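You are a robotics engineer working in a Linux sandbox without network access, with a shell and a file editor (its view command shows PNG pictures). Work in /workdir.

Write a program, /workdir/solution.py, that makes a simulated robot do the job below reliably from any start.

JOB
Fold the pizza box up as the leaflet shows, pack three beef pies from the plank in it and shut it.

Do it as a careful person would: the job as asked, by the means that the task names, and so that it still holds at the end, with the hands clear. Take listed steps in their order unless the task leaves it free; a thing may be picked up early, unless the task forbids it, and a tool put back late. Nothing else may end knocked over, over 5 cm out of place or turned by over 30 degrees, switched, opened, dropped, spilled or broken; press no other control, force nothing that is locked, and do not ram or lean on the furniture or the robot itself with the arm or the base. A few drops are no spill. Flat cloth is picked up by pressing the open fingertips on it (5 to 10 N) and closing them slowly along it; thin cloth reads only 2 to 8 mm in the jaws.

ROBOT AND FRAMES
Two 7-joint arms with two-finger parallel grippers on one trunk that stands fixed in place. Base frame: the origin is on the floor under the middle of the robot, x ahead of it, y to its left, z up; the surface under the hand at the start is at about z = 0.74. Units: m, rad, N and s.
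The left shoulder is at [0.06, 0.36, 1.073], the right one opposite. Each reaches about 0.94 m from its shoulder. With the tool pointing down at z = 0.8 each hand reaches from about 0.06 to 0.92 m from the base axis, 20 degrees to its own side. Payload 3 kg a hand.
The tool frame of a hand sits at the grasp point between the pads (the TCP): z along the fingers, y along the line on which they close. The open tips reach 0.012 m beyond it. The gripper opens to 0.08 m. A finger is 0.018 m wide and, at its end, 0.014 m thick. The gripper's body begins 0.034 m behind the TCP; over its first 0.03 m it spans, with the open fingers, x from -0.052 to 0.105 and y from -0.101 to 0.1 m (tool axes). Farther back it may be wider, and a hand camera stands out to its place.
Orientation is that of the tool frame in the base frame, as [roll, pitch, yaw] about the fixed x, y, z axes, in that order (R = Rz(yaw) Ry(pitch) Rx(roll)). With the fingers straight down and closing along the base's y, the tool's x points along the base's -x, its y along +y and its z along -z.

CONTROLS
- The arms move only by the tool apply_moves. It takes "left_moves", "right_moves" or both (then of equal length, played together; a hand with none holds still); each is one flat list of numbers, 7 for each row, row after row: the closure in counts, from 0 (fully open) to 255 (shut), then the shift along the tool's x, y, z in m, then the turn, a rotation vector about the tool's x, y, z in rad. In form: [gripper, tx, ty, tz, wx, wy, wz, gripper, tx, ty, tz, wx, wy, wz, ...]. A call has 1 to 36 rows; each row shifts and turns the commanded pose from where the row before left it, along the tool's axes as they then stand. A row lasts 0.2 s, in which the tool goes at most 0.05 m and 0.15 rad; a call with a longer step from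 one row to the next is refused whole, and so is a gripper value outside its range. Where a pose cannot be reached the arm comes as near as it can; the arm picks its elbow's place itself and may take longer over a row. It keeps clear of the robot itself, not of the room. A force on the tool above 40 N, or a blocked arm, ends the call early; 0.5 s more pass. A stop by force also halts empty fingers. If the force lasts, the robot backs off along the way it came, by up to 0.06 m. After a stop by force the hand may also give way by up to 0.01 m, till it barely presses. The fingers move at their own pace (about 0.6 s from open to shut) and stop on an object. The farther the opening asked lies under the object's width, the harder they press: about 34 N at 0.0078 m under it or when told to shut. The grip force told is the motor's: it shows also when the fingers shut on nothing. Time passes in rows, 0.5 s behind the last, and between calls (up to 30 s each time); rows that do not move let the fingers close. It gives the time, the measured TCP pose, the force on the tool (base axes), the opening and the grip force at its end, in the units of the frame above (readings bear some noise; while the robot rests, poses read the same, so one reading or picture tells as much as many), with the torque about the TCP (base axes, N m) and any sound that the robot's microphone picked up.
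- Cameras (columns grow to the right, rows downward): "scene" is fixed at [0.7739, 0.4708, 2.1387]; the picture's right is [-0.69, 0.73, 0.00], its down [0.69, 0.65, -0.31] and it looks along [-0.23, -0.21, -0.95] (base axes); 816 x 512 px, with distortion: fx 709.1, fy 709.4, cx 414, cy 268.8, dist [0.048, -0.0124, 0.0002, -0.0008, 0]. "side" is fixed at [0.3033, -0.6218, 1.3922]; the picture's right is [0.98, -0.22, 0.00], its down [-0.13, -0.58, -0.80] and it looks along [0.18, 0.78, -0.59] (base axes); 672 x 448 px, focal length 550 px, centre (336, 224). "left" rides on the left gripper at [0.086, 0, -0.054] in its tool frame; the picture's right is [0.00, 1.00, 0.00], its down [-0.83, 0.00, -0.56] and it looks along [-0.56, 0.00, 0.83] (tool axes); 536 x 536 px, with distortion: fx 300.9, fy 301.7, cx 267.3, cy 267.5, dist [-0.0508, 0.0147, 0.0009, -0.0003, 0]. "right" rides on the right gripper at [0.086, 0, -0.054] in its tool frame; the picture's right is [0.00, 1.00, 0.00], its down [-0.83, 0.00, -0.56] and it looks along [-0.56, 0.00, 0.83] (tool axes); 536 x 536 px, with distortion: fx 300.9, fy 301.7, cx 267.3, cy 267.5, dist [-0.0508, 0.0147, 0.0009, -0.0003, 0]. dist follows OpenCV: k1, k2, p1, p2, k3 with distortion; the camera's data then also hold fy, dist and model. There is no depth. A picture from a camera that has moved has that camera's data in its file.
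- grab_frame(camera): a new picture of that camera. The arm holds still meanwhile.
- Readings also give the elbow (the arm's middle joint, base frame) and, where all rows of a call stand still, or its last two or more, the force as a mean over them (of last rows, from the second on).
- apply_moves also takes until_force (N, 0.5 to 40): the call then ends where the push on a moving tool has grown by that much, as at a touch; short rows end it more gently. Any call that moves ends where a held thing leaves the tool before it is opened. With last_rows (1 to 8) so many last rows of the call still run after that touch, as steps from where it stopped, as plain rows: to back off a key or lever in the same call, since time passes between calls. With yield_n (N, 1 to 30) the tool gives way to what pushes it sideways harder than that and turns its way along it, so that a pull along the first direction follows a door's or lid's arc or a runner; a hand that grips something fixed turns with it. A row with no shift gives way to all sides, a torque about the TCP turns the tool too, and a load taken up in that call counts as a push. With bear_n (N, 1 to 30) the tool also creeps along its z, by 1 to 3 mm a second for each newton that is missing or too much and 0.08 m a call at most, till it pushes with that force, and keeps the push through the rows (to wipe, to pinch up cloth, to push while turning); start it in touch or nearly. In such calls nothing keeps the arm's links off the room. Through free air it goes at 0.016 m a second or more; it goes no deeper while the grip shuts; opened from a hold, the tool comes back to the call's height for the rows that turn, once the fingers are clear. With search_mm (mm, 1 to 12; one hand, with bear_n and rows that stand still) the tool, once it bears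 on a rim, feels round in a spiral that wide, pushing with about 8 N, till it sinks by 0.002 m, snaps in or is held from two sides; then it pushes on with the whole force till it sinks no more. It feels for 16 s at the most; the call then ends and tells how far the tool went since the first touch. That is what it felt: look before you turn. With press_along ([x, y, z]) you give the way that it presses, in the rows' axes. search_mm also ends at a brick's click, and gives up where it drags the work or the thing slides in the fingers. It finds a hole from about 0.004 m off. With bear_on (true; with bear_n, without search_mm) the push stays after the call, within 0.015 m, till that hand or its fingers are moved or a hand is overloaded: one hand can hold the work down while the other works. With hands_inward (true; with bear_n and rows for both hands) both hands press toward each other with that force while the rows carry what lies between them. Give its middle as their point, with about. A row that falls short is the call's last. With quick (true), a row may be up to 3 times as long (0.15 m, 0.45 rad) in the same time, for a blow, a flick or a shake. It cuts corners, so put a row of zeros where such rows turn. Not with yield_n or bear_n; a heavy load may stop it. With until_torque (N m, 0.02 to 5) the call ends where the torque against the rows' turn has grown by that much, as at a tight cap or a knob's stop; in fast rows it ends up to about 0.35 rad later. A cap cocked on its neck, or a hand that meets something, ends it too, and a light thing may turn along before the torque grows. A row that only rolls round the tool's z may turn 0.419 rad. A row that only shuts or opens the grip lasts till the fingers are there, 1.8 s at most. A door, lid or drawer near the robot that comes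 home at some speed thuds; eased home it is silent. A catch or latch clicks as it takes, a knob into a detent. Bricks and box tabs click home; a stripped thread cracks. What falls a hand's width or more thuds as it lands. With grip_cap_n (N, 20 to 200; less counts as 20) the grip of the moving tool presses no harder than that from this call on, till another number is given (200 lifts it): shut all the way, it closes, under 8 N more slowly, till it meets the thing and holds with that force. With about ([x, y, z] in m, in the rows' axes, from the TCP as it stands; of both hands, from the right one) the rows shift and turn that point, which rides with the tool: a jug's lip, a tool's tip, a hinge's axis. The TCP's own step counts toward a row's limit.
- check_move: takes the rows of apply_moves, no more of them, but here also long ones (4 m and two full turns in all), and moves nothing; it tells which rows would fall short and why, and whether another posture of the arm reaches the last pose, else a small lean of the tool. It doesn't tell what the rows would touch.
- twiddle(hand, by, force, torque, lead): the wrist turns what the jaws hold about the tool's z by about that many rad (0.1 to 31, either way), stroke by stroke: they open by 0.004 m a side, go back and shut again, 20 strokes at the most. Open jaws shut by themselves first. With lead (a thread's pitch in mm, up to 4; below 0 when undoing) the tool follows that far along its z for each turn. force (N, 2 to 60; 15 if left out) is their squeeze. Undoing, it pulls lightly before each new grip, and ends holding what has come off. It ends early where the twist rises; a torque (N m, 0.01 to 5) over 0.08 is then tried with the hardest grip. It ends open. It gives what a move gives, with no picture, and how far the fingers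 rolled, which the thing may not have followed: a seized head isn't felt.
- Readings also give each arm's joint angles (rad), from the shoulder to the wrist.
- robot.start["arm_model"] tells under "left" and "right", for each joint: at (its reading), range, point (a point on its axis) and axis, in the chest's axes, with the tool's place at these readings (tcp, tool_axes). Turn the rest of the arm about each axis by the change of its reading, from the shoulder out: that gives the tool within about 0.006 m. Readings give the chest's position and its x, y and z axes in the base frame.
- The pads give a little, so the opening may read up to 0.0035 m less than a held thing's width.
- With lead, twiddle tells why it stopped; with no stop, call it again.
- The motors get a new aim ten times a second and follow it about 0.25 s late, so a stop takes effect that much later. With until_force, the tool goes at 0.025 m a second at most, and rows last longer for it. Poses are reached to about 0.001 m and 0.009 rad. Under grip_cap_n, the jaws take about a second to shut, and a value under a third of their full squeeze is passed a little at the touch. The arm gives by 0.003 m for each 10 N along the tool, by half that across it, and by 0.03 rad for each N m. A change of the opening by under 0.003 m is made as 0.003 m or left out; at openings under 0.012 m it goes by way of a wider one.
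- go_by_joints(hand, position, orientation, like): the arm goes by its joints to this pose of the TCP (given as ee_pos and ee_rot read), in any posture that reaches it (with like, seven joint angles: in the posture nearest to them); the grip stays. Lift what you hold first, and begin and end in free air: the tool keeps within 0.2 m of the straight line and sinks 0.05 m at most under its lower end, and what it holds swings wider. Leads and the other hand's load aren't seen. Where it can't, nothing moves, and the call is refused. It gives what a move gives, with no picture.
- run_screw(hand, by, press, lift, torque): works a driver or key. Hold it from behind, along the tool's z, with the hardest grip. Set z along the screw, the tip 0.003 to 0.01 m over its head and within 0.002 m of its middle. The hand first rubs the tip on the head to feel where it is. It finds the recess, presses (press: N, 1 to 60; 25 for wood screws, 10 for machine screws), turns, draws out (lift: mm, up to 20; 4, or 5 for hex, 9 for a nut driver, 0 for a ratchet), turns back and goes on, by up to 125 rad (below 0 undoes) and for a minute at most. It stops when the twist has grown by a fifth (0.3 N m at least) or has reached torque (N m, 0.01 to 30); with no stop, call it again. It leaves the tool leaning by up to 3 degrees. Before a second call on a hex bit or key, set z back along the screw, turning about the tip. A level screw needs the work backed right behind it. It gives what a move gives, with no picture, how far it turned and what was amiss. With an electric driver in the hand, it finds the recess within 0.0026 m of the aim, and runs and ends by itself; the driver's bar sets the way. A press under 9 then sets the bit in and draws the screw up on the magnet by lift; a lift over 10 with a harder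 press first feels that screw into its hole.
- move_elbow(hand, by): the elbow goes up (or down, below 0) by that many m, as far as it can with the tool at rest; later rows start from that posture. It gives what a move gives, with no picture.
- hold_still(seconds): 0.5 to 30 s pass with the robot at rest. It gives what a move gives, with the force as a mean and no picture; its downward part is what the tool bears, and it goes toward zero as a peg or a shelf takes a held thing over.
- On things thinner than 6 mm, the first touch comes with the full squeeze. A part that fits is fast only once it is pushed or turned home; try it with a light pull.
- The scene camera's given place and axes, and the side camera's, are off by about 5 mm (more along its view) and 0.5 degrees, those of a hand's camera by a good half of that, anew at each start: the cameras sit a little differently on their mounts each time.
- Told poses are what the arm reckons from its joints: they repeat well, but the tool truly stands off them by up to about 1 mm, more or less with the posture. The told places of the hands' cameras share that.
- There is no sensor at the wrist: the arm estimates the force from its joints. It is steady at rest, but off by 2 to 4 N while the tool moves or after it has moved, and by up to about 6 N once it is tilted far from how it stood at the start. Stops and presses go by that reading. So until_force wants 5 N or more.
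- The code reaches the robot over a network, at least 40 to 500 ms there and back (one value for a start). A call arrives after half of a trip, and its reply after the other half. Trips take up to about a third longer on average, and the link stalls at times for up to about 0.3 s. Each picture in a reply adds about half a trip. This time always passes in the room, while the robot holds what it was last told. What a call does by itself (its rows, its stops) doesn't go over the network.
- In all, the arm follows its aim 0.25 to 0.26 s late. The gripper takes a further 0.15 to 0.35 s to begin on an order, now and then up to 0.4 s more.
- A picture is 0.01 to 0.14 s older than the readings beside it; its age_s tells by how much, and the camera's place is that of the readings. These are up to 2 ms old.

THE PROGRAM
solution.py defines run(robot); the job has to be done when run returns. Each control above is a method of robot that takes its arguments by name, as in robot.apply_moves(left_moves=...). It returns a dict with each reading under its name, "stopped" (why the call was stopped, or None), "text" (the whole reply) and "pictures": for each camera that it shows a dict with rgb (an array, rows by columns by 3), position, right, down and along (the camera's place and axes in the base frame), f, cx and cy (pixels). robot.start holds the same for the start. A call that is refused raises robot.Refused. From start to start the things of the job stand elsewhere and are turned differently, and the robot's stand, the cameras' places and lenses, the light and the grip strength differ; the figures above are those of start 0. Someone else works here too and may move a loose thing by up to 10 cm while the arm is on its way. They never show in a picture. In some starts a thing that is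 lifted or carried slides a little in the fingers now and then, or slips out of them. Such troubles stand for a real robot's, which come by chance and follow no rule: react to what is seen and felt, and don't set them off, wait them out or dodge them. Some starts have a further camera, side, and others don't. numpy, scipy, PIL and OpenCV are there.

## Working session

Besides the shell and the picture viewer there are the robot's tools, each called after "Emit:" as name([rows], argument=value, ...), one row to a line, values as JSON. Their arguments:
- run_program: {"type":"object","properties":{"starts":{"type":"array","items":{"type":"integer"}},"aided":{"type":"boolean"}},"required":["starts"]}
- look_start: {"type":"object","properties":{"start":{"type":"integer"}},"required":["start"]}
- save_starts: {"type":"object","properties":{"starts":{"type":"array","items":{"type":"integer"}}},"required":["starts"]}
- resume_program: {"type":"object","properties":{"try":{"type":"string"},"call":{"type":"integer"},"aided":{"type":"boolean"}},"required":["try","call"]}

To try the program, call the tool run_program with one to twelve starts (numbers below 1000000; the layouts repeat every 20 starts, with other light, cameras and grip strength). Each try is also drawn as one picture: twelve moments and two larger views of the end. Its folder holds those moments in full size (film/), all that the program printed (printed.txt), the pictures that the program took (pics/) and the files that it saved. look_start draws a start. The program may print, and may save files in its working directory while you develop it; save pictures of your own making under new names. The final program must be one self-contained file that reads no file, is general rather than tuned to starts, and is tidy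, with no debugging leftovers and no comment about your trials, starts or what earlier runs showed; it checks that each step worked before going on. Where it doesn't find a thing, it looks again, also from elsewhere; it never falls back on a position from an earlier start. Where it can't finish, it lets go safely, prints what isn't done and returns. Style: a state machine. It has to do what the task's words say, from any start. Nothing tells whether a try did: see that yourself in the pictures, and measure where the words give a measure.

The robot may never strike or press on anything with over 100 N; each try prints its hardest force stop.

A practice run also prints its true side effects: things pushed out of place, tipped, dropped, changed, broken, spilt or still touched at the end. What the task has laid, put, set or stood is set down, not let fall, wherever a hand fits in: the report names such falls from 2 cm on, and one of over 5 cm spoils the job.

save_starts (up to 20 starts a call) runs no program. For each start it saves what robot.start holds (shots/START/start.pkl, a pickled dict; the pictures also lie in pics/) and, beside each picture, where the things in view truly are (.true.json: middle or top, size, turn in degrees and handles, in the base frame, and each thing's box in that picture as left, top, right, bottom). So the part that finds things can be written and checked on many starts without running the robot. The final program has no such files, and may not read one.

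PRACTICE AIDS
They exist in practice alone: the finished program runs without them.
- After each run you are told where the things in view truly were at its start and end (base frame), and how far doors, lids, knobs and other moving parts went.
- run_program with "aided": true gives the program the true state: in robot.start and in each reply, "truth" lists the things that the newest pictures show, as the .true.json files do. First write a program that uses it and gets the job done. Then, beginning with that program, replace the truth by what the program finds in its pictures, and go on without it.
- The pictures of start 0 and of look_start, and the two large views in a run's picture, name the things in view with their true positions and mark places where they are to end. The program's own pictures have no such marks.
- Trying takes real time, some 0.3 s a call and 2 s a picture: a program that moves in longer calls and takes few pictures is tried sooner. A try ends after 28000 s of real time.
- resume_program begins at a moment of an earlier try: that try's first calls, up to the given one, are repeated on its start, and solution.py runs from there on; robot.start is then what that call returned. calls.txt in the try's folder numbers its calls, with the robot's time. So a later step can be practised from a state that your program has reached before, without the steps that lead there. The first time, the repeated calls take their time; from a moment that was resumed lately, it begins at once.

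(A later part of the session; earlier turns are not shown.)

View /tmp/m.png

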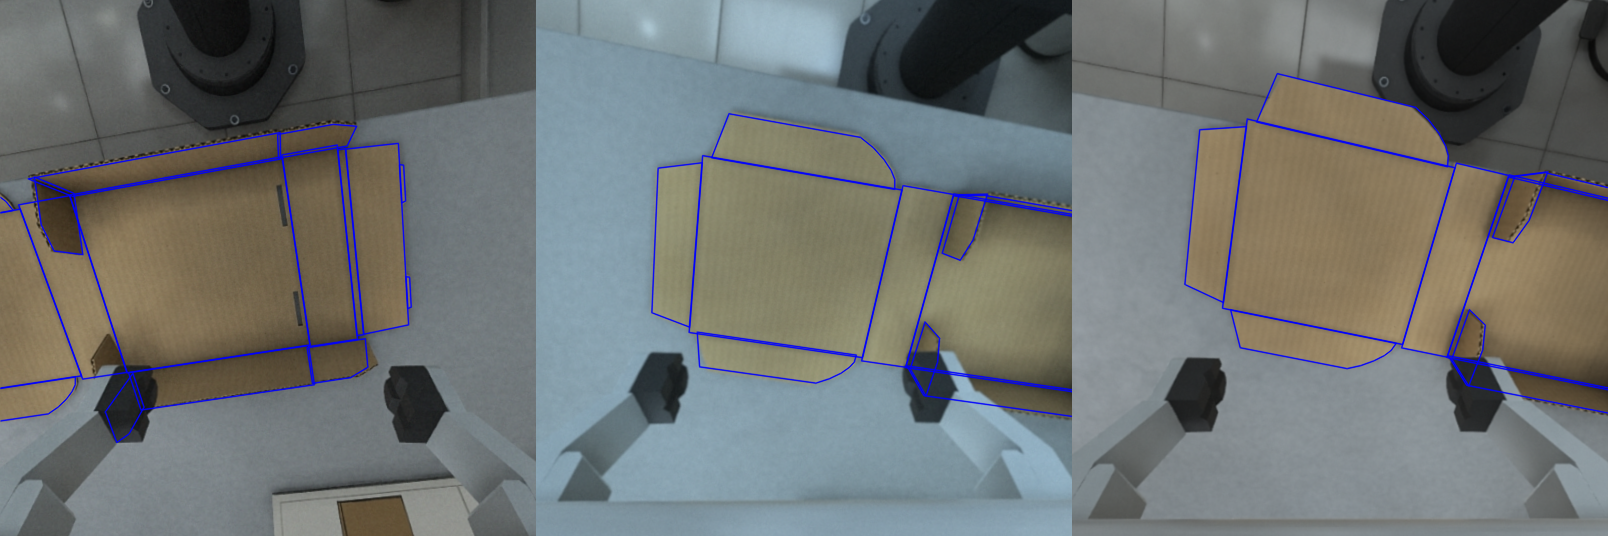

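```bash
cd /workdir; wc -l src/*; cat src/a_head.py src/b_arms.py
```

```text
   79 src/a_head.py
  171 src/b_arms.py
  135 src/c_model.py
  140 src/d_eyes.py
  443 src/e_fold.py
  283 src/f_job.py
  101 src/x_truth.py
 1352 total
"""Fold a pizza box as its leaflet shows, pack three pies in it and shut it.

Lengths are in mm and angles in degrees. The box frame has its origin on the table under the middle of the
box's floor, u across the box (away from the robot), v toward the front wall and z up.
"""
import re
from functools import partial

import cv2
import numpy as np
from scipy.spatial.transform import Rotation

HANDS = ('left', 'right')
SHOULDER = {'left': (60.0, 360.0), 'right': (60.0, -360.0)}
TABLE_Z = 740.0
UP = np.array([0.0, 0.0, 1.0])
TIP = 12.0              # the fingertips reach this far beyond the TCP
FINGER_HALF = 9.0       # half the width of a finger
FINGER_THICK = 14.0

CARD = 3.0
SIDE_HINGE, SIDE_DEPTH = 91.5, 47.5
EAR_HINGE = 93.2
WALL_HINGE, WALL_HEIGHT = 96.5, 48.3
TOP_WIDTH, INNER_DEPTH = 6.7, 45.0
LID_LENGTH = 183.2
WING_HINGE, WING_DEPTH = 87.1, 38.0
FLAP_DEPTH = 37.5
FLAP_HINGE = WALL_HINGE + WALL_HEIGHT + LID_LENGTH
PIE_HEIGHT, PLANK = 28.0, 12.0
SIDE = {1: 'far', -1: 'near'}
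END = {1: 'front', -1: 'back'}


def vec(*values):
    return np.array(values, float)


def sin(angle):
    return np.sin(np.radians(angle))


def cos(angle):
    return np.cos(np.radians(angle))


def turn(rotation_vector):
    """The matrix of a rotation vector given in degrees."""
    return Rotation.from_rotvec(np.radians(rotation_vector)).as_matrix()


def tool(yaw, lean=(0, 0)):
    """Fingers down. At yaw 0 the camera is on the robot's side; the wrist leans toward (u, v) by `lean`."""
    return turn((-lean[1], lean[0], 0)) @ turn((0, 0, yaw)) @ np.diag([-1.0, 1.0, -1.0])


class Trouble(Exception):
    """A step could not go on as planned."""


class OutOfReach(Trouble):
    """An arm came only near its aim."""


class Frame:
    """A place and heading on the table."""

    def __init__(self, x=0.0, y=0.0, heading=0.0):
        self.origin = vec(x, y, TABLE_Z)
        self.heading = heading
        self.axes = turn((0, 0, heading))

    def to_base(self, points):
        return np.asarray(points, float) @ self.axes.T + self.origin

    def from_base(self, points):
        return (np.asarray(points, float) - self.origin) @ self.axes


class Arms:
    """Moves the hands through waypoints (place, orientation, opening) given in a frame on the table.

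    A waypoint may leave out its last entries or hold None: these stay as they are.
    """

    def __init__(self, robot):
        self.robot = robot
        self.reply = robot.start
        self.frame = Frame()
        self.clicks = 0
        self.aim = {hand: self.measured(hand) for hand in HANDS}
        self.opening = {hand: min(80.0, self.width(hand)) for hand in HANDS}
        self.trail = {hand: [] for hand in HANDS}       # the poses passed since the hand was last in free air

    def measured(self, hand):
        return (1000 * vec(*self.reply[hand + '_ee_pos']),
                Rotation.from_euler('xyz', self.reply[hand + '_ee_rot']).as_matrix())

    def place(self, hand):
        return self.frame.from_base(self.measured(hand)[0])

    def aimed(self, hand):
        place, axes = self.aim[hand]
        return self.frame.from_base(place), self.frame.axes.T @ axes

    def give(self, hand):
        """How far the hand is pushed off its aim."""
        return self.place(hand) - self.aimed(hand)[0]

    def width(self, hand):
        return 1000 * self.reply[hand + '_grip_width']

    def grip_force(self, hand):
        return self.reply[hand + '_gripper_force']

    def _take(self, reply):
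        self.reply = reply
        heard = [line for line in reply['text'].splitlines() if 'heard' in line]
        self.clicks += sum(line.count('click') for line in heard)

    def _filled(self, hand, way):
        (place, axes), opening, full = self.aim[hand], self.opening[hand], []
        for point in [way] if isinstance(way, tuple) else way:
            p, r, w = point + (None,) * (3 - len(point))
            place = place if p is None else self.frame.to_base(p)
            axes = axes if r is None else self.frame.axes @ r
            opening = opening if w is None else w
            full.append((place, axes, opening))
        return full

    def move(self, ways, step=40.0, swing=7.5):
        """Play the hands' ways together, in rows of at most `step` mm and `swing` degrees."""
        ways = {hand: self._filled(hand, way) for hand, way in ways.items()}
        poses = {hand: [self.aim[hand] + (self.opening[hand],)] for hand in ways}
        for index in range(max(map(len, ways.values()))):
            legs = {}
            for hand, way in ways.items():
                (p0, r0, _), (p1, r1, opening) = poses[hand][-1], way[min(index, len(way) - 1)]
                legs[hand] = p0, r0, p1 - p0, Rotation.from_matrix(r0.T @ r1).as_rotvec(degrees=True), opening
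            size = max(max(np.linalg.norm(leg[2]) / step, np.linalg.norm(leg[3]) / swing) for leg in legs.values())
            count = max(1, int(np.ceil(size - 1e-6)))
            for hand, (p0, r0, shift, spin, opening) in legs.items():
                poses[hand] += [(p0 + shift * k / count, r0 @ turn(spin * k / count), opening)
                                for k in range(1, count + 1)]
        for first in range(0, len(next(iter(poses.values()))) - 1, 36):
            self._play({hand: chain[first:first + 37] for hand, chain in poses.items()})

    def _play(self, chains):
        rows = {}
        for hand, chain in chains.items():
            rows[hand + '_moves'] = [
                float(value) for (p0, r0, _), (p1, r1, opening) in zip(chain, chain[1:])
                for value in (round(255 * (1 - opening / 80)), *(r0.T @ (p1 - p0) / 1000),
                              *Rotation.from_matrix(r0.T @ r1).as_rotvec())]
        self._take(self.robot.apply_moves(**rows))
        why = self.reply['stopped'] or ('out of reach' if 'out of reach' in self.reply['text'] else None)
        for hand, chain in chains.items():
            self.aim[hand] = self.measured(hand) if why else chain[-1][:2]
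            reached = np.argmin([np.linalg.norm(pose[0] - self.aim[hand][0]) for pose in chain]) if why else len(chain) - 1
            self.opening[hand] = chain[reached][2]
            self.trail[hand] += chain[:reached]
        if why and 'left the tool' not in why:
            raise Trouble(why) if self.reply['stopped'] else OutOfReach(why)
        if why and len(chain) > 2:      # a light touch sets this stop off too; the eyes tell what is held
            row = min(max(2, int(re.search(r'row (\d+)', why + ' row 2').group(1))), len(chain) - 1)
            self.move({hand: self._waypoints(chain[row:]) for hand, chain in chains.items()})

    def _waypoints(self, poses):
        return [(self.frame.from_base(place), self.frame.axes.T @ axes, opening) for place, axes, opening in poses]

    def fly(self, ways, **pace):
        """Move through free air, and reckon on from where the hands arrive."""
        try:
            self.move(ways, **pace)
        finally:
            for hand in ways:
                self.trail[hand] = []
        for hand in ways:
            place, axes = self.measured(hand)
            astray = Rotation.from_matrix(axes.T @ self.aim[hand][1]).magnitude() > 0.015
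            self.aim[hand] = place, axes if astray else self.aim[hand][1]

    def trust_heights(self):
        for hand, (place, axes) in self.aim.items():
            self.aim[hand] = vec(*place[:2], self.measured(hand)[0][2]), axes

    def back_out(self, distance=15):
        """Retrace the last bit of the hands' ways, to take the load off."""
        ways = {}
        for hand, trail in self.trail.items():
            far = [i for i, pose in enumerate(trail) if np.linalg.norm(pose[0] - self.aim[hand][0]) > distance]
            way = trail[far[-1] if far else 0:][::-1]
            if way:
                ways[hand] = self._waypoints(way)
        if ways:
            self.fly(ways)

    def grip(self, hand, opening):
        self.move({hand: [(None, None, opening)] * 4})

    def wait(self, seconds):
        self._take(self.robot.hold_still(seconds=seconds))

    def elbow_aside(self, hand):
        reach = self.measured(hand)[0][:2] - SHOULDER[hand]
        elbow = 1000 * vec(*self.reply[hand + '_elbow'][:2]) - SHOULDER[hand]
        return abs(reach[0] * elbow[1] - reach[1] * elbow[0]) / np.linalg.norm(reach)

    def lift_elbows(self, limit=40):
        """Bring back elbows that have swung aside, where they could meet the room."""
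        for hand in HANDS:
            if self.elbow_aside(hand) > limit:
                self._take(self.robot.move_elbow(hand=hand, by=0.3))
                self.aim[hand] = self.measured(hand)
            if self.elbow_aside(hand) > 150 and self.place(hand)[2] > 200:
                place, axes = self.measured(hand)
                mirror, reach = (-1 if hand == 'left' else 1), place[:2] - SHOULDER[hand]
                bearing, yaw = np.arctan2(reach[1], reach[0]), np.arctan2(-axes[0, 1], axes[1, 1])
                like = [mirror * bearing, 0, 0, 2.3, 0, 0.9, mirror * (bearing - yaw)]
                try:
                    self._take(self.robot.go_by_joints(hand=hand, position=list(place / 1000), like=like,
                                                       orientation=self.reply[hand + '_ee_rot']))
                except self.robot.Refused:
                    continue
                self.aim[hand] = self.measured(hand)

    def press(self, hand, u, v, axes, opening, depth, hover=110):
        """Set the fingertips on flat card and aim `depth` below it."""
        corners = [(x, y, TIP) for x in (-FINGER_HALF, FINGER_HALF)
                   for y in (-opening / 2 - FINGER_THICK, opening / 2 + FINGER_THICK)]
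        touch = CARD - min((axes @ corner)[2] for corner in corners)
        self.fly({hand: [(vec(u, v, hover), axes, opening), (vec(u, v, touch + 8),), (vec(u, v, touch + 3),)]})
        self.move({hand: (vec(u, v, touch - depth),)}, step=2.5)
        if abs(self.give(hand)[2] - depth) > 3.5:
            raise Trouble('the fingertips did not come down on flat card')

    def feel_table(self, poses):
        """Touch the table at waypoints that are reckoned to lie on it; tells how much higher each hand finds it."""
        self.fly({hand: [(place + height * UP, *rest) for height in (70, 8, 3, 3)] for hand, (place, *rest) in poses.items()})
        self.move({hand: [(pose[0] - 2.5 * UP,)] * 2 for hand, pose in poses.items()}, step=1)
        level = {hand: self.give(hand)[2] - 2.5 for hand in poses}
        if max(level.values()) > 1.8:
            raise Trouble('a finger did not come down on the bare table')
        return {hand: height if height > -1.6 else 0.0 for hand, height in level.items()}     # else beyond its edge

    def rise(self, hand, height=110):
        place, _ = self.aimed(hand)
        self.fly({hand: [(place + 6 * UP,), (place + 14 * UP,), (vec(*place[:2], max(height, place[2] + 14)),)]})
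```

```bash
cd /workdir; cat src/c_model.py src/d_eyes.py
```

```text
def card_layout():
    """The creases (name: parent, hinge, outward) and the convex pieces (crease, outline) of the flat card."""
    def across(*half):
        return list(half) + [(-u, v) for u, v in reversed(half)]

    top, inner, lid = WALL_HINGE + WALL_HEIGHT, WALL_HINGE + WALL_HEIGHT + TOP_WIDTH, -WALL_HINGE - WALL_HEIGHT
    creases = {'front': (None, (0, WALL_HINGE), (0, 1)), 'top': ('front', (0, top), (0, 1)),
               'inner': ('top', (0, inner), (0, 1)), 'back': (None, (0, -WALL_HINGE), (0, -1)),
               'lid': ('back', (0, lid), (0, -1)), 'flap': ('lid', (0, -FLAP_HINGE), (0, -1))}
    pieces = [(None, across((SIDE_HINGE, -WALL_HINGE), (SIDE_HINGE, WALL_HINGE))),
              ('front', across((93, WALL_HINGE), (93, top))), ('top', across((89, top), (89, inner))),
              ('inner', across((88.5, inner), (85.5, inner + INNER_DEPTH))),
              ('back', across((91, -WALL_HINGE), (91, lid))), ('lid', across((WING_HINGE, lid), (WING_HINGE, -FLAP_HINGE))),
              ('flap', across((81, -FLAP_HINGE), (70, -FLAP_HINGE - FLAP_DEPTH - 0.3)))]
    for s, side in SIDE.items():
        creases[f'{side} side'] = None, (s * SIDE_HINGE, 0), (s, 0)
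        creases[f'{side} wing'] = 'lid', (s * WING_HINGE, 0), (s, 0)
        half = [(f'{side} side', [(SIDE_HINGE, -95), (138.7, -95), (138.7, 95), (SIDE_HINGE, 95)]),
                (f'{side} wing', [(WING_HINGE, -151.5), (96, -154.5), (103, -160), (111, -169), (119, -181),
                                  (125.3, -194), (125.3, -305), (WING_HINGE, -320)]),
                ('inner', [(35, inner + INNER_DEPTH), (68, inner + INNER_DEPTH), (67, 200), (36, 200)])]
        for e, tip in ((1, 152.7), (-1, 148.8)):
            creases[f'{side} {END[e]} ear'] = f'{side} side', (0, e * EAR_HINGE), (0, e)
            half.append((f'{side} {END[e]} ear', [(u, e * v) for u, v in (
                (94, EAR_HINGE), (136.7, EAR_HINGE), (136.7, tip - 19), (127.5, tip), (94, tip))]))
        pieces += [(name, [(s * u, v) for u, v in outline]) for name, outline in half]
    return creases, pieces


CREASES, PIECES = card_layout()
PRISMS = [np.array([(u, v, z) for z in (0, CARD) for u, v in outline], float) for _, outline in PIECES]
SPANS = [slice(end - len(prism), end) for prism, end in zip(PRISMS, np.cumsum([len(prism) for prism in PRISMS]))]
COORDINATES = ['x', 'y', 'heading', *CREASES]


class Box:
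    """The card's place on the table and the angles of its creases, as one vector in the order of COORDINATES."""

    def __init__(self, state):
        self.state = np.array(state, float)
        self.frame = Frame(*state[:3])
        self.angle = dict(zip(CREASES, self.state[3:]))

    def having(self, values):
        return Box([values.get(name, value) for name, value in zip(COORDINATES, self.state)])

    def corners(self):
        """The corners of all pieces in the base frame, the outer face's before the inner face's."""
        poses = {None: (self.frame.axes, self.frame.origin)}
        for name, (parent, hinge, (a, b)) in CREASES.items():
            (axes, origin), pivot = poses[parent], vec(*hinge, CARD / 2)
            bend = cv2.Rodrigues(np.radians(self.angle[name]) * vec(b, -a, 0))[0]
            poses[name] = axes @ bend, origin + axes @ (pivot - bend @ pivot)
        return np.concatenate([prism @ poses[name][0].T + poses[name][1] for (name, _), prism in zip(PIECES, PRISMS)])


class View:
    """A picture from a hand's camera, straightened, with its colours taken relative to the grey of the table."""

    FINGER = ((-0.47, 0.24), (-0.33, 0.24), (-0.33, 0.58), (-0.58, 0.62), (-0.66, 0.75), (0, 0.75), (0, 1), (-1, 1),
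              (-1, 0.62), (-0.68, 0.46), (-0.64, 0.24))     # where an open finger shows, in focal lengths

    def __init__(self, hand, picture, mount):
        self.hand, self.mount = hand, mount
        self.position = 1000 * vec(*picture['position'])
        self.axes = np.array([picture['right'], picture['down'], picture['along']], float)
        self.focal, self.centre = vec(picture['f'], picture.get('fy', picture['f'])), vec(picture['cx'], picture['cy'])
        matrix = np.vstack([np.c_[np.diag(self.focal), self.centre], (0, 0, 1)])
        rgb = cv2.undistort(np.ascontiguousarray(picture['rgb']), matrix, vec(*picture.get('dist', [0] * 5)))
        red, green, blue = np.log(cv2.GaussianBlur(rgb.astype(np.float32), (0, 0), 0.6) + 2).transpose(2, 0, 1)
        self.clear = np.ones(green.shape, np.uint8)
        for mirror in (1, -1):
            cv2.fillPoly(self.clear, [np.int32(np.array(self.FINGER) * (mirror, 1) * self.focal + self.centre)], 0)
        grey = (np.abs(red - green) < 0.14) & (np.abs(green - blue) < 0.14) & (green > 3.5)
        grey = grey if grey.sum() > 2000 else np.abs(green - blue) <= np.abs(green - blue).min()
        self.yellow = green - blue - np.median((green - blue)[grey])
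        self.red = red - green - np.median((red - green)[grey])
        card = np.clip(self.yellow / 0.1 - 1.6, -1, np.clip(2 - 20 * (self.red - 0.72 * self.yellow), 0, 1))
        self.card = self._halved(cv2.dilate(card, None) * self.clear)       # drawings come out a pixel too wide
        self.steps = [self._halved((np.tanh(np.abs(cv2.Sobel(green, -1, dx, 1 - dx, scale=1 / 8)) / 0.04) - 0.4) * self.clear)
                      for dx in (1, 0)]

    @staticmethod
    def _halved(image):
        return cv2.resize(image.astype(np.float32), None, fx=0.5, fy=0.5, interpolation=cv2.INTER_AREA)

    def project(self, points, mount=None):
        """Pixels of points in the base frame; `mount` is the shift and turn by which the camera sits off its place."""
        mount = self.mount if mount is None else mount
        seen = ((points - self.position) @ self.axes.T - mount[:3]) @ cv2.Rodrigues(np.radians(mount[3:]))[0]
        return np.clip(seen[..., :2] / np.maximum(seen[..., 2:], 5), -5, 5) * self.focal + self.centre

    def sample(self, image, pixels):
        return cv2.remap(image, pixels.astype(np.float32), None, cv2.INTER_LINEAR)

    def draw(self, corners, mount=None):
        """The card as it would show at half size: one number for each face and each cut edge, 0 beside the card."""
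        canvas = np.zeros(self.card.shape, np.uint8)
        pixels = np.int32(np.round((self.project(corners, mount) - 0.5) * 4))
        middles = np.array([corners[span].mean(0) for span in SPANS])
        depth = np.linalg.norm(middles - self.position, axis=1) + 1000 * (middles[:, 2] < TABLE_Z + 6)
        for index in np.argsort(-depth):
            span = SPANS[index]
            inner = (span.start + span.stop) // 2
            faces_camera = (corners[inner] - corners[span.start]) @ (self.position - middles[index]) > 0
            cv2.fillConvexPoly(canvas, cv2.convexHull(pixels[span]), 2 * int(index) + 1, shift=3)
            cv2.fillConvexPoly(canvas, pixels[inner:span.stop] if faces_camera else pixels[span.start:inner],
                               2 * int(index) + 2, shift=3)
        return canvas

    def likeness(self, corners):
        """Rewards card colour under the drawing and steps in brightness along its lines."""
        canvas = self.draw(corners)
        return float(self.card[canvas > 0].sum()
                     + 1.5 * ((self.steps[0][:, 1:] + self.steps[0][:, :-1])[canvas[:, 1:] != canvas[:, :-1]].sum()
                              + (self.steps[1][1:] + self.steps[1][:-1])[canvas[1:] != canvas[:-1]].sum()) / 2)

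    def outline(self, corners, mount):
        """Points on the card's outline as weights of the corners, their normals, and how far out the picture has them."""
        pixels, weights, normals = self.project(corners, mount), [], []
        for span in SPANS:
            hull = span.start + cv2.convexHull(np.float32(pixels[span]), returnPoints=False)[:, 0]
            for a, b in zip(hull, np.roll(hull, -1)):
                dx, dy = pixels[b] - pixels[a]
                count = int(min(np.hypot(dx, dy), 600) / 7)
                for share in (np.arange(count) + 0.5) / max(count, 1):
                    weights.append(np.bincount([a, b], [1 - share, share], len(corners)))
                    normals.append(vec(dy, -dx) / np.hypot(dx, dy))
        weights, normals = np.reshape(weights, (-1, len(corners))), np.reshape(normals, (-1, 2))
        lines = self.project(weights @ corners, mount)[:, None] + np.arange(-6, 6.5, 0.5)[:, None] * normals[:, None]
        covered = self.sample(np.float32(self.draw(corners, mount) > 0), (lines[:, 20:] - 0.5) / 2).max(1) > 0.3
        free = ~covered & (self.sample(np.float32(self.clear), lines).min(1) > 0.9)
        solid = np.clip(self.sample(self.yellow, lines) / 0.2 - 0.3, 0, 1)[free]
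        sharp = (solid[:, :3].mean(1) > 0.7) & (solid[:, -3:].mean(1) < 0.3)
        return weights[free], normals[free], np.where(sharp, solid.sum(1) / 2 - 6.25, np.nan)
class Eyes:
    """Finds the card and the pies in the pictures of the hands' cameras."""

    SHIFTS = ({'x': 1}, {'y': 1}, {'heading': 0.3}, {'heading': 0.3, 'x': -1})
    COUPLED = ({'front': 1, 'top': -1}, {'front': 1, 'inner': -2}, {'top': 1, 'inner': -1}, {'back': 1, 'lid': -1.2})

    def __init__(self, robot):
        self.robot = robot
        self.mounts = {hand: np.zeros(6) for hand in HANDS}

    def picture(self, hand):
        return View(hand, self.robot.grab_frame(camera=hand)['pictures'][hand], self.mounts[hand])

    @staticmethod
    def likeness(state, views):
        corners = Box(state).corners()
        if corners[:, 2].min() < TABLE_Z - 2.5 or state[3:].min() < -6:
            return -np.inf
        return sum(view.likeness(corners) for view in views)

    @staticmethod
    def climb(score, state, moves, sizes):
        """Try the moves in ever smaller steps, and keep those that raise the score."""
        ways = [vec(*[move.get(name, 0) for name in COORDINATES]) for move in moves]
        best = score(state)
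        for size in sizes:
            for _ in range(6):
                before = best
                for step in [sign * size * way for way in ways for sign in (1, -1)]:
                    trial = score(state + step)
                    if trial > best:
                        best, state = trial, state + step
                if best == before:
                    break
        return state

    @staticmethod
    def refine(state, views, slack, mount_slack, groups):
        """Least squares on the card's outline. Views of one group share a correction to their camera's mount.

        Gives the state, the corrections and the share of the outline that fits.
        """
        count = len(state)
        prior = np.r_[state, np.zeros(6 * (max(groups) + 1))]
        slack = np.r_[slack, np.tile(np.repeat(mount_slack, 3), max(groups) + 1)]

        def mounts(values):
            return [view.mount + values[count + 6 * group:][:6] for view, group in zip(views, groups)]

        def reach(values):
            corners = Box(values[:count]).corners()
            return np.concatenate([(view.project(weights @ corners, mount) * normals).sum(1)
                                   for view, mount, (weights, normals, _) in zip(views, mounts(values), outlines)])

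        values = prior
        for scale in (4, 3, 2, 1, 0.7, 0.7):
            outlines = [view.outline(Box(values[:count]).corners(), mount) for view, mount in zip(views, mounts(values))]
            misses = np.concatenate([outline[2] for outline in outlines])
            here, seen = reach(values), np.isfinite(misses)
            slopes = np.array([reach(values + 0.05 * unit) - here for unit in np.eye(len(values))]).T[seen] / 0.05
            weighted = slopes.T / (1 + (misses[seen] / scale) ** 2)
            values = values + np.linalg.solve(weighted @ slopes + np.diag(slack ** -2),
                                              weighted @ misses[seen] + (prior - values) / slack ** 2)
        return values[:count], values[count:].reshape(-1, 6), np.sum(np.abs(misses[seen]) < 1.5) / max(len(misses), 60)

    def calibrate(self, box, views):
        """Learn how the cameras sit on their mounts from many views of the flat card."""
        state, corrections, share = self.refine(box.state, views, np.r_[30, 30, 10, [0.01] * len(CREASES)], (5, 0.4),
                                                [HANDS.index(view.hand) for view in views])
        if share < 0.7:
            raise Trouble('the views of the card do not agree')
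        for hand, correction in zip(HANDS, corrections):
            self.mounts[hand] += correction
        return Box(state)

    def track(self, box, views, expected, fixed):
        """Follow the card after a step that usually leaves the `expected` angles; the `fixed` ones are known."""
        box = box.having(fixed)
        usual = box.having({**expected, **fixed})
        loose = [name for name in CREASES if name not in fixed]
        worked = [name for name in loose if name in expected]
        rate, cap = np.array([(0, 0)] * 3 + [(2, 40) if name in worked else (25, 250) for name in CREASES]).T

        def score(state):
            return self.likeness(state, views) - np.minimum(rate * np.abs(state - usual.state), cap).sum()

        state = max((self.climb(score, start.state, self.SHIFTS, (24, 8, 3)) for start in [box] + [usual] * bool(worked)), key=score)
        for name in worked + loose:
            state = max([state] + [Box(state).having({name: angle}).state for angle in range(0, 126, 5)], key=score)
        bends = [{name: 1} for name in loose] + [move for move in self.COUPLED if set(move) <= set(worked)]
        state = self.climb(score, state, bends + list(self.SHIFTS), (8, 4, 2))
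        slack = [4 if name in worked else 2 if name in loose and angle else 0.01 for name, angle in Box(state).angle.items()]
        state, _, share = self.refine(state, views, np.r_[20, 20, 5, slack], (0.7, 0.1), range(len(views)))
        return Box(np.r_[state[:3], np.round(state[3:], 1)]) if share > 0.75 else None

    def search(self, shape, views):
        """Look all over the table for a card that is folded like `shape`."""
        score = partial(self.likeness, views=views)
        places = sorted((np.r_[x, y, heading, shape.state[3:]] for x in range(250, 800, 50) for y in range(-350, 450, 50)
                         for heading in range(-180, 180, 20)), key=score, reverse=True)
        fits = []
        while places and len(fits) < 8:
            state = self.climb(score, places[0], self.SHIFTS, (24, 10, 4))
            state, _, share = self.refine(state, views, np.r_[30, 30, 10, [0.01] * len(CREASES)], (5, 0.4), range(len(views)))
            fits.append((share * score(state), share, state))
            places = [place for place in places[1:] if np.abs((place - state)[:3] / (80, 80, 25)).max() > 1]
        _, share, state = max(fits, key=lambda fit: fit[0])
        return Box(state) if share > 0.55 else None

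    @staticmethod
    def pies(views, known):
        """The middles of the pies in view, with those of the `known` ones that are out of view."""
        def near(point, others):
            return any(np.linalg.norm((point - other)[:2]) < 45 for other in others)

        cell, corner = 2.0, vec(150, -450, 0)
        grid = corner + np.dstack([*np.mgrid[:380, :620] * cell, np.full((380, 620), TABLE_Z + 31)])
        radius = cell * np.hypot(*np.mgrid[-19:20, -19:20])
        disc, ring = np.float32((radius < 26) * np.maximum(radius, 12)), np.float32((radius > 31) & (radius < 38))
        sums = np.zeros((3,) + grid.shape[:2], np.float32)
        for view in views:
            pixels = view.project(grid)
            yellow, clear = view.sample(view.yellow, pixels), view.sample(np.float32(view.clear), pixels)
            sums += np.array([np.clip((yellow - 0.42) / 0.14, 0, 1), yellow > 0.15, np.ones_like(yellow)]) * clear
        seen = np.minimum(sums[2], 1)

        def mean(image, kernel):
            return cv2.filter2D(image / np.maximum(sums[2], 1), -1, kernel) / np.maximum(cv2.filter2D(seen, -1, kernel), 1)

        in_view = cv2.filter2D(seen, -1, disc / disc.sum())
        score, raised = (mean(sums[0], disc) - mean(sums[0], ring)) * (in_view > 0.8), mean(sums[1], ring) > 0.35
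        found = []
        while score.max() > 0.5:
            peak = np.unravel_index(score.argmax(), score.shape)
            around = np.linalg.norm(grid - grid[peak], axis=2) < 45
            middle = grid[around & (score > 0.9 * score[peak])].mean(0)
            found.append(vec(*middle[:2], TABLE_Z + PIE_HEIGHT / 2 + PLANK * raised[peak]))
            score[around] = 0
        cells = [tuple(np.clip((pie - corner)[:2] / cell, 0, np.subtract(seen.shape, 1)).astype(int)) for pie in known]
        return found + [pie for pie, at in zip(known, cells) if in_view[at] < 0.98 and not near(pie, found)]
```

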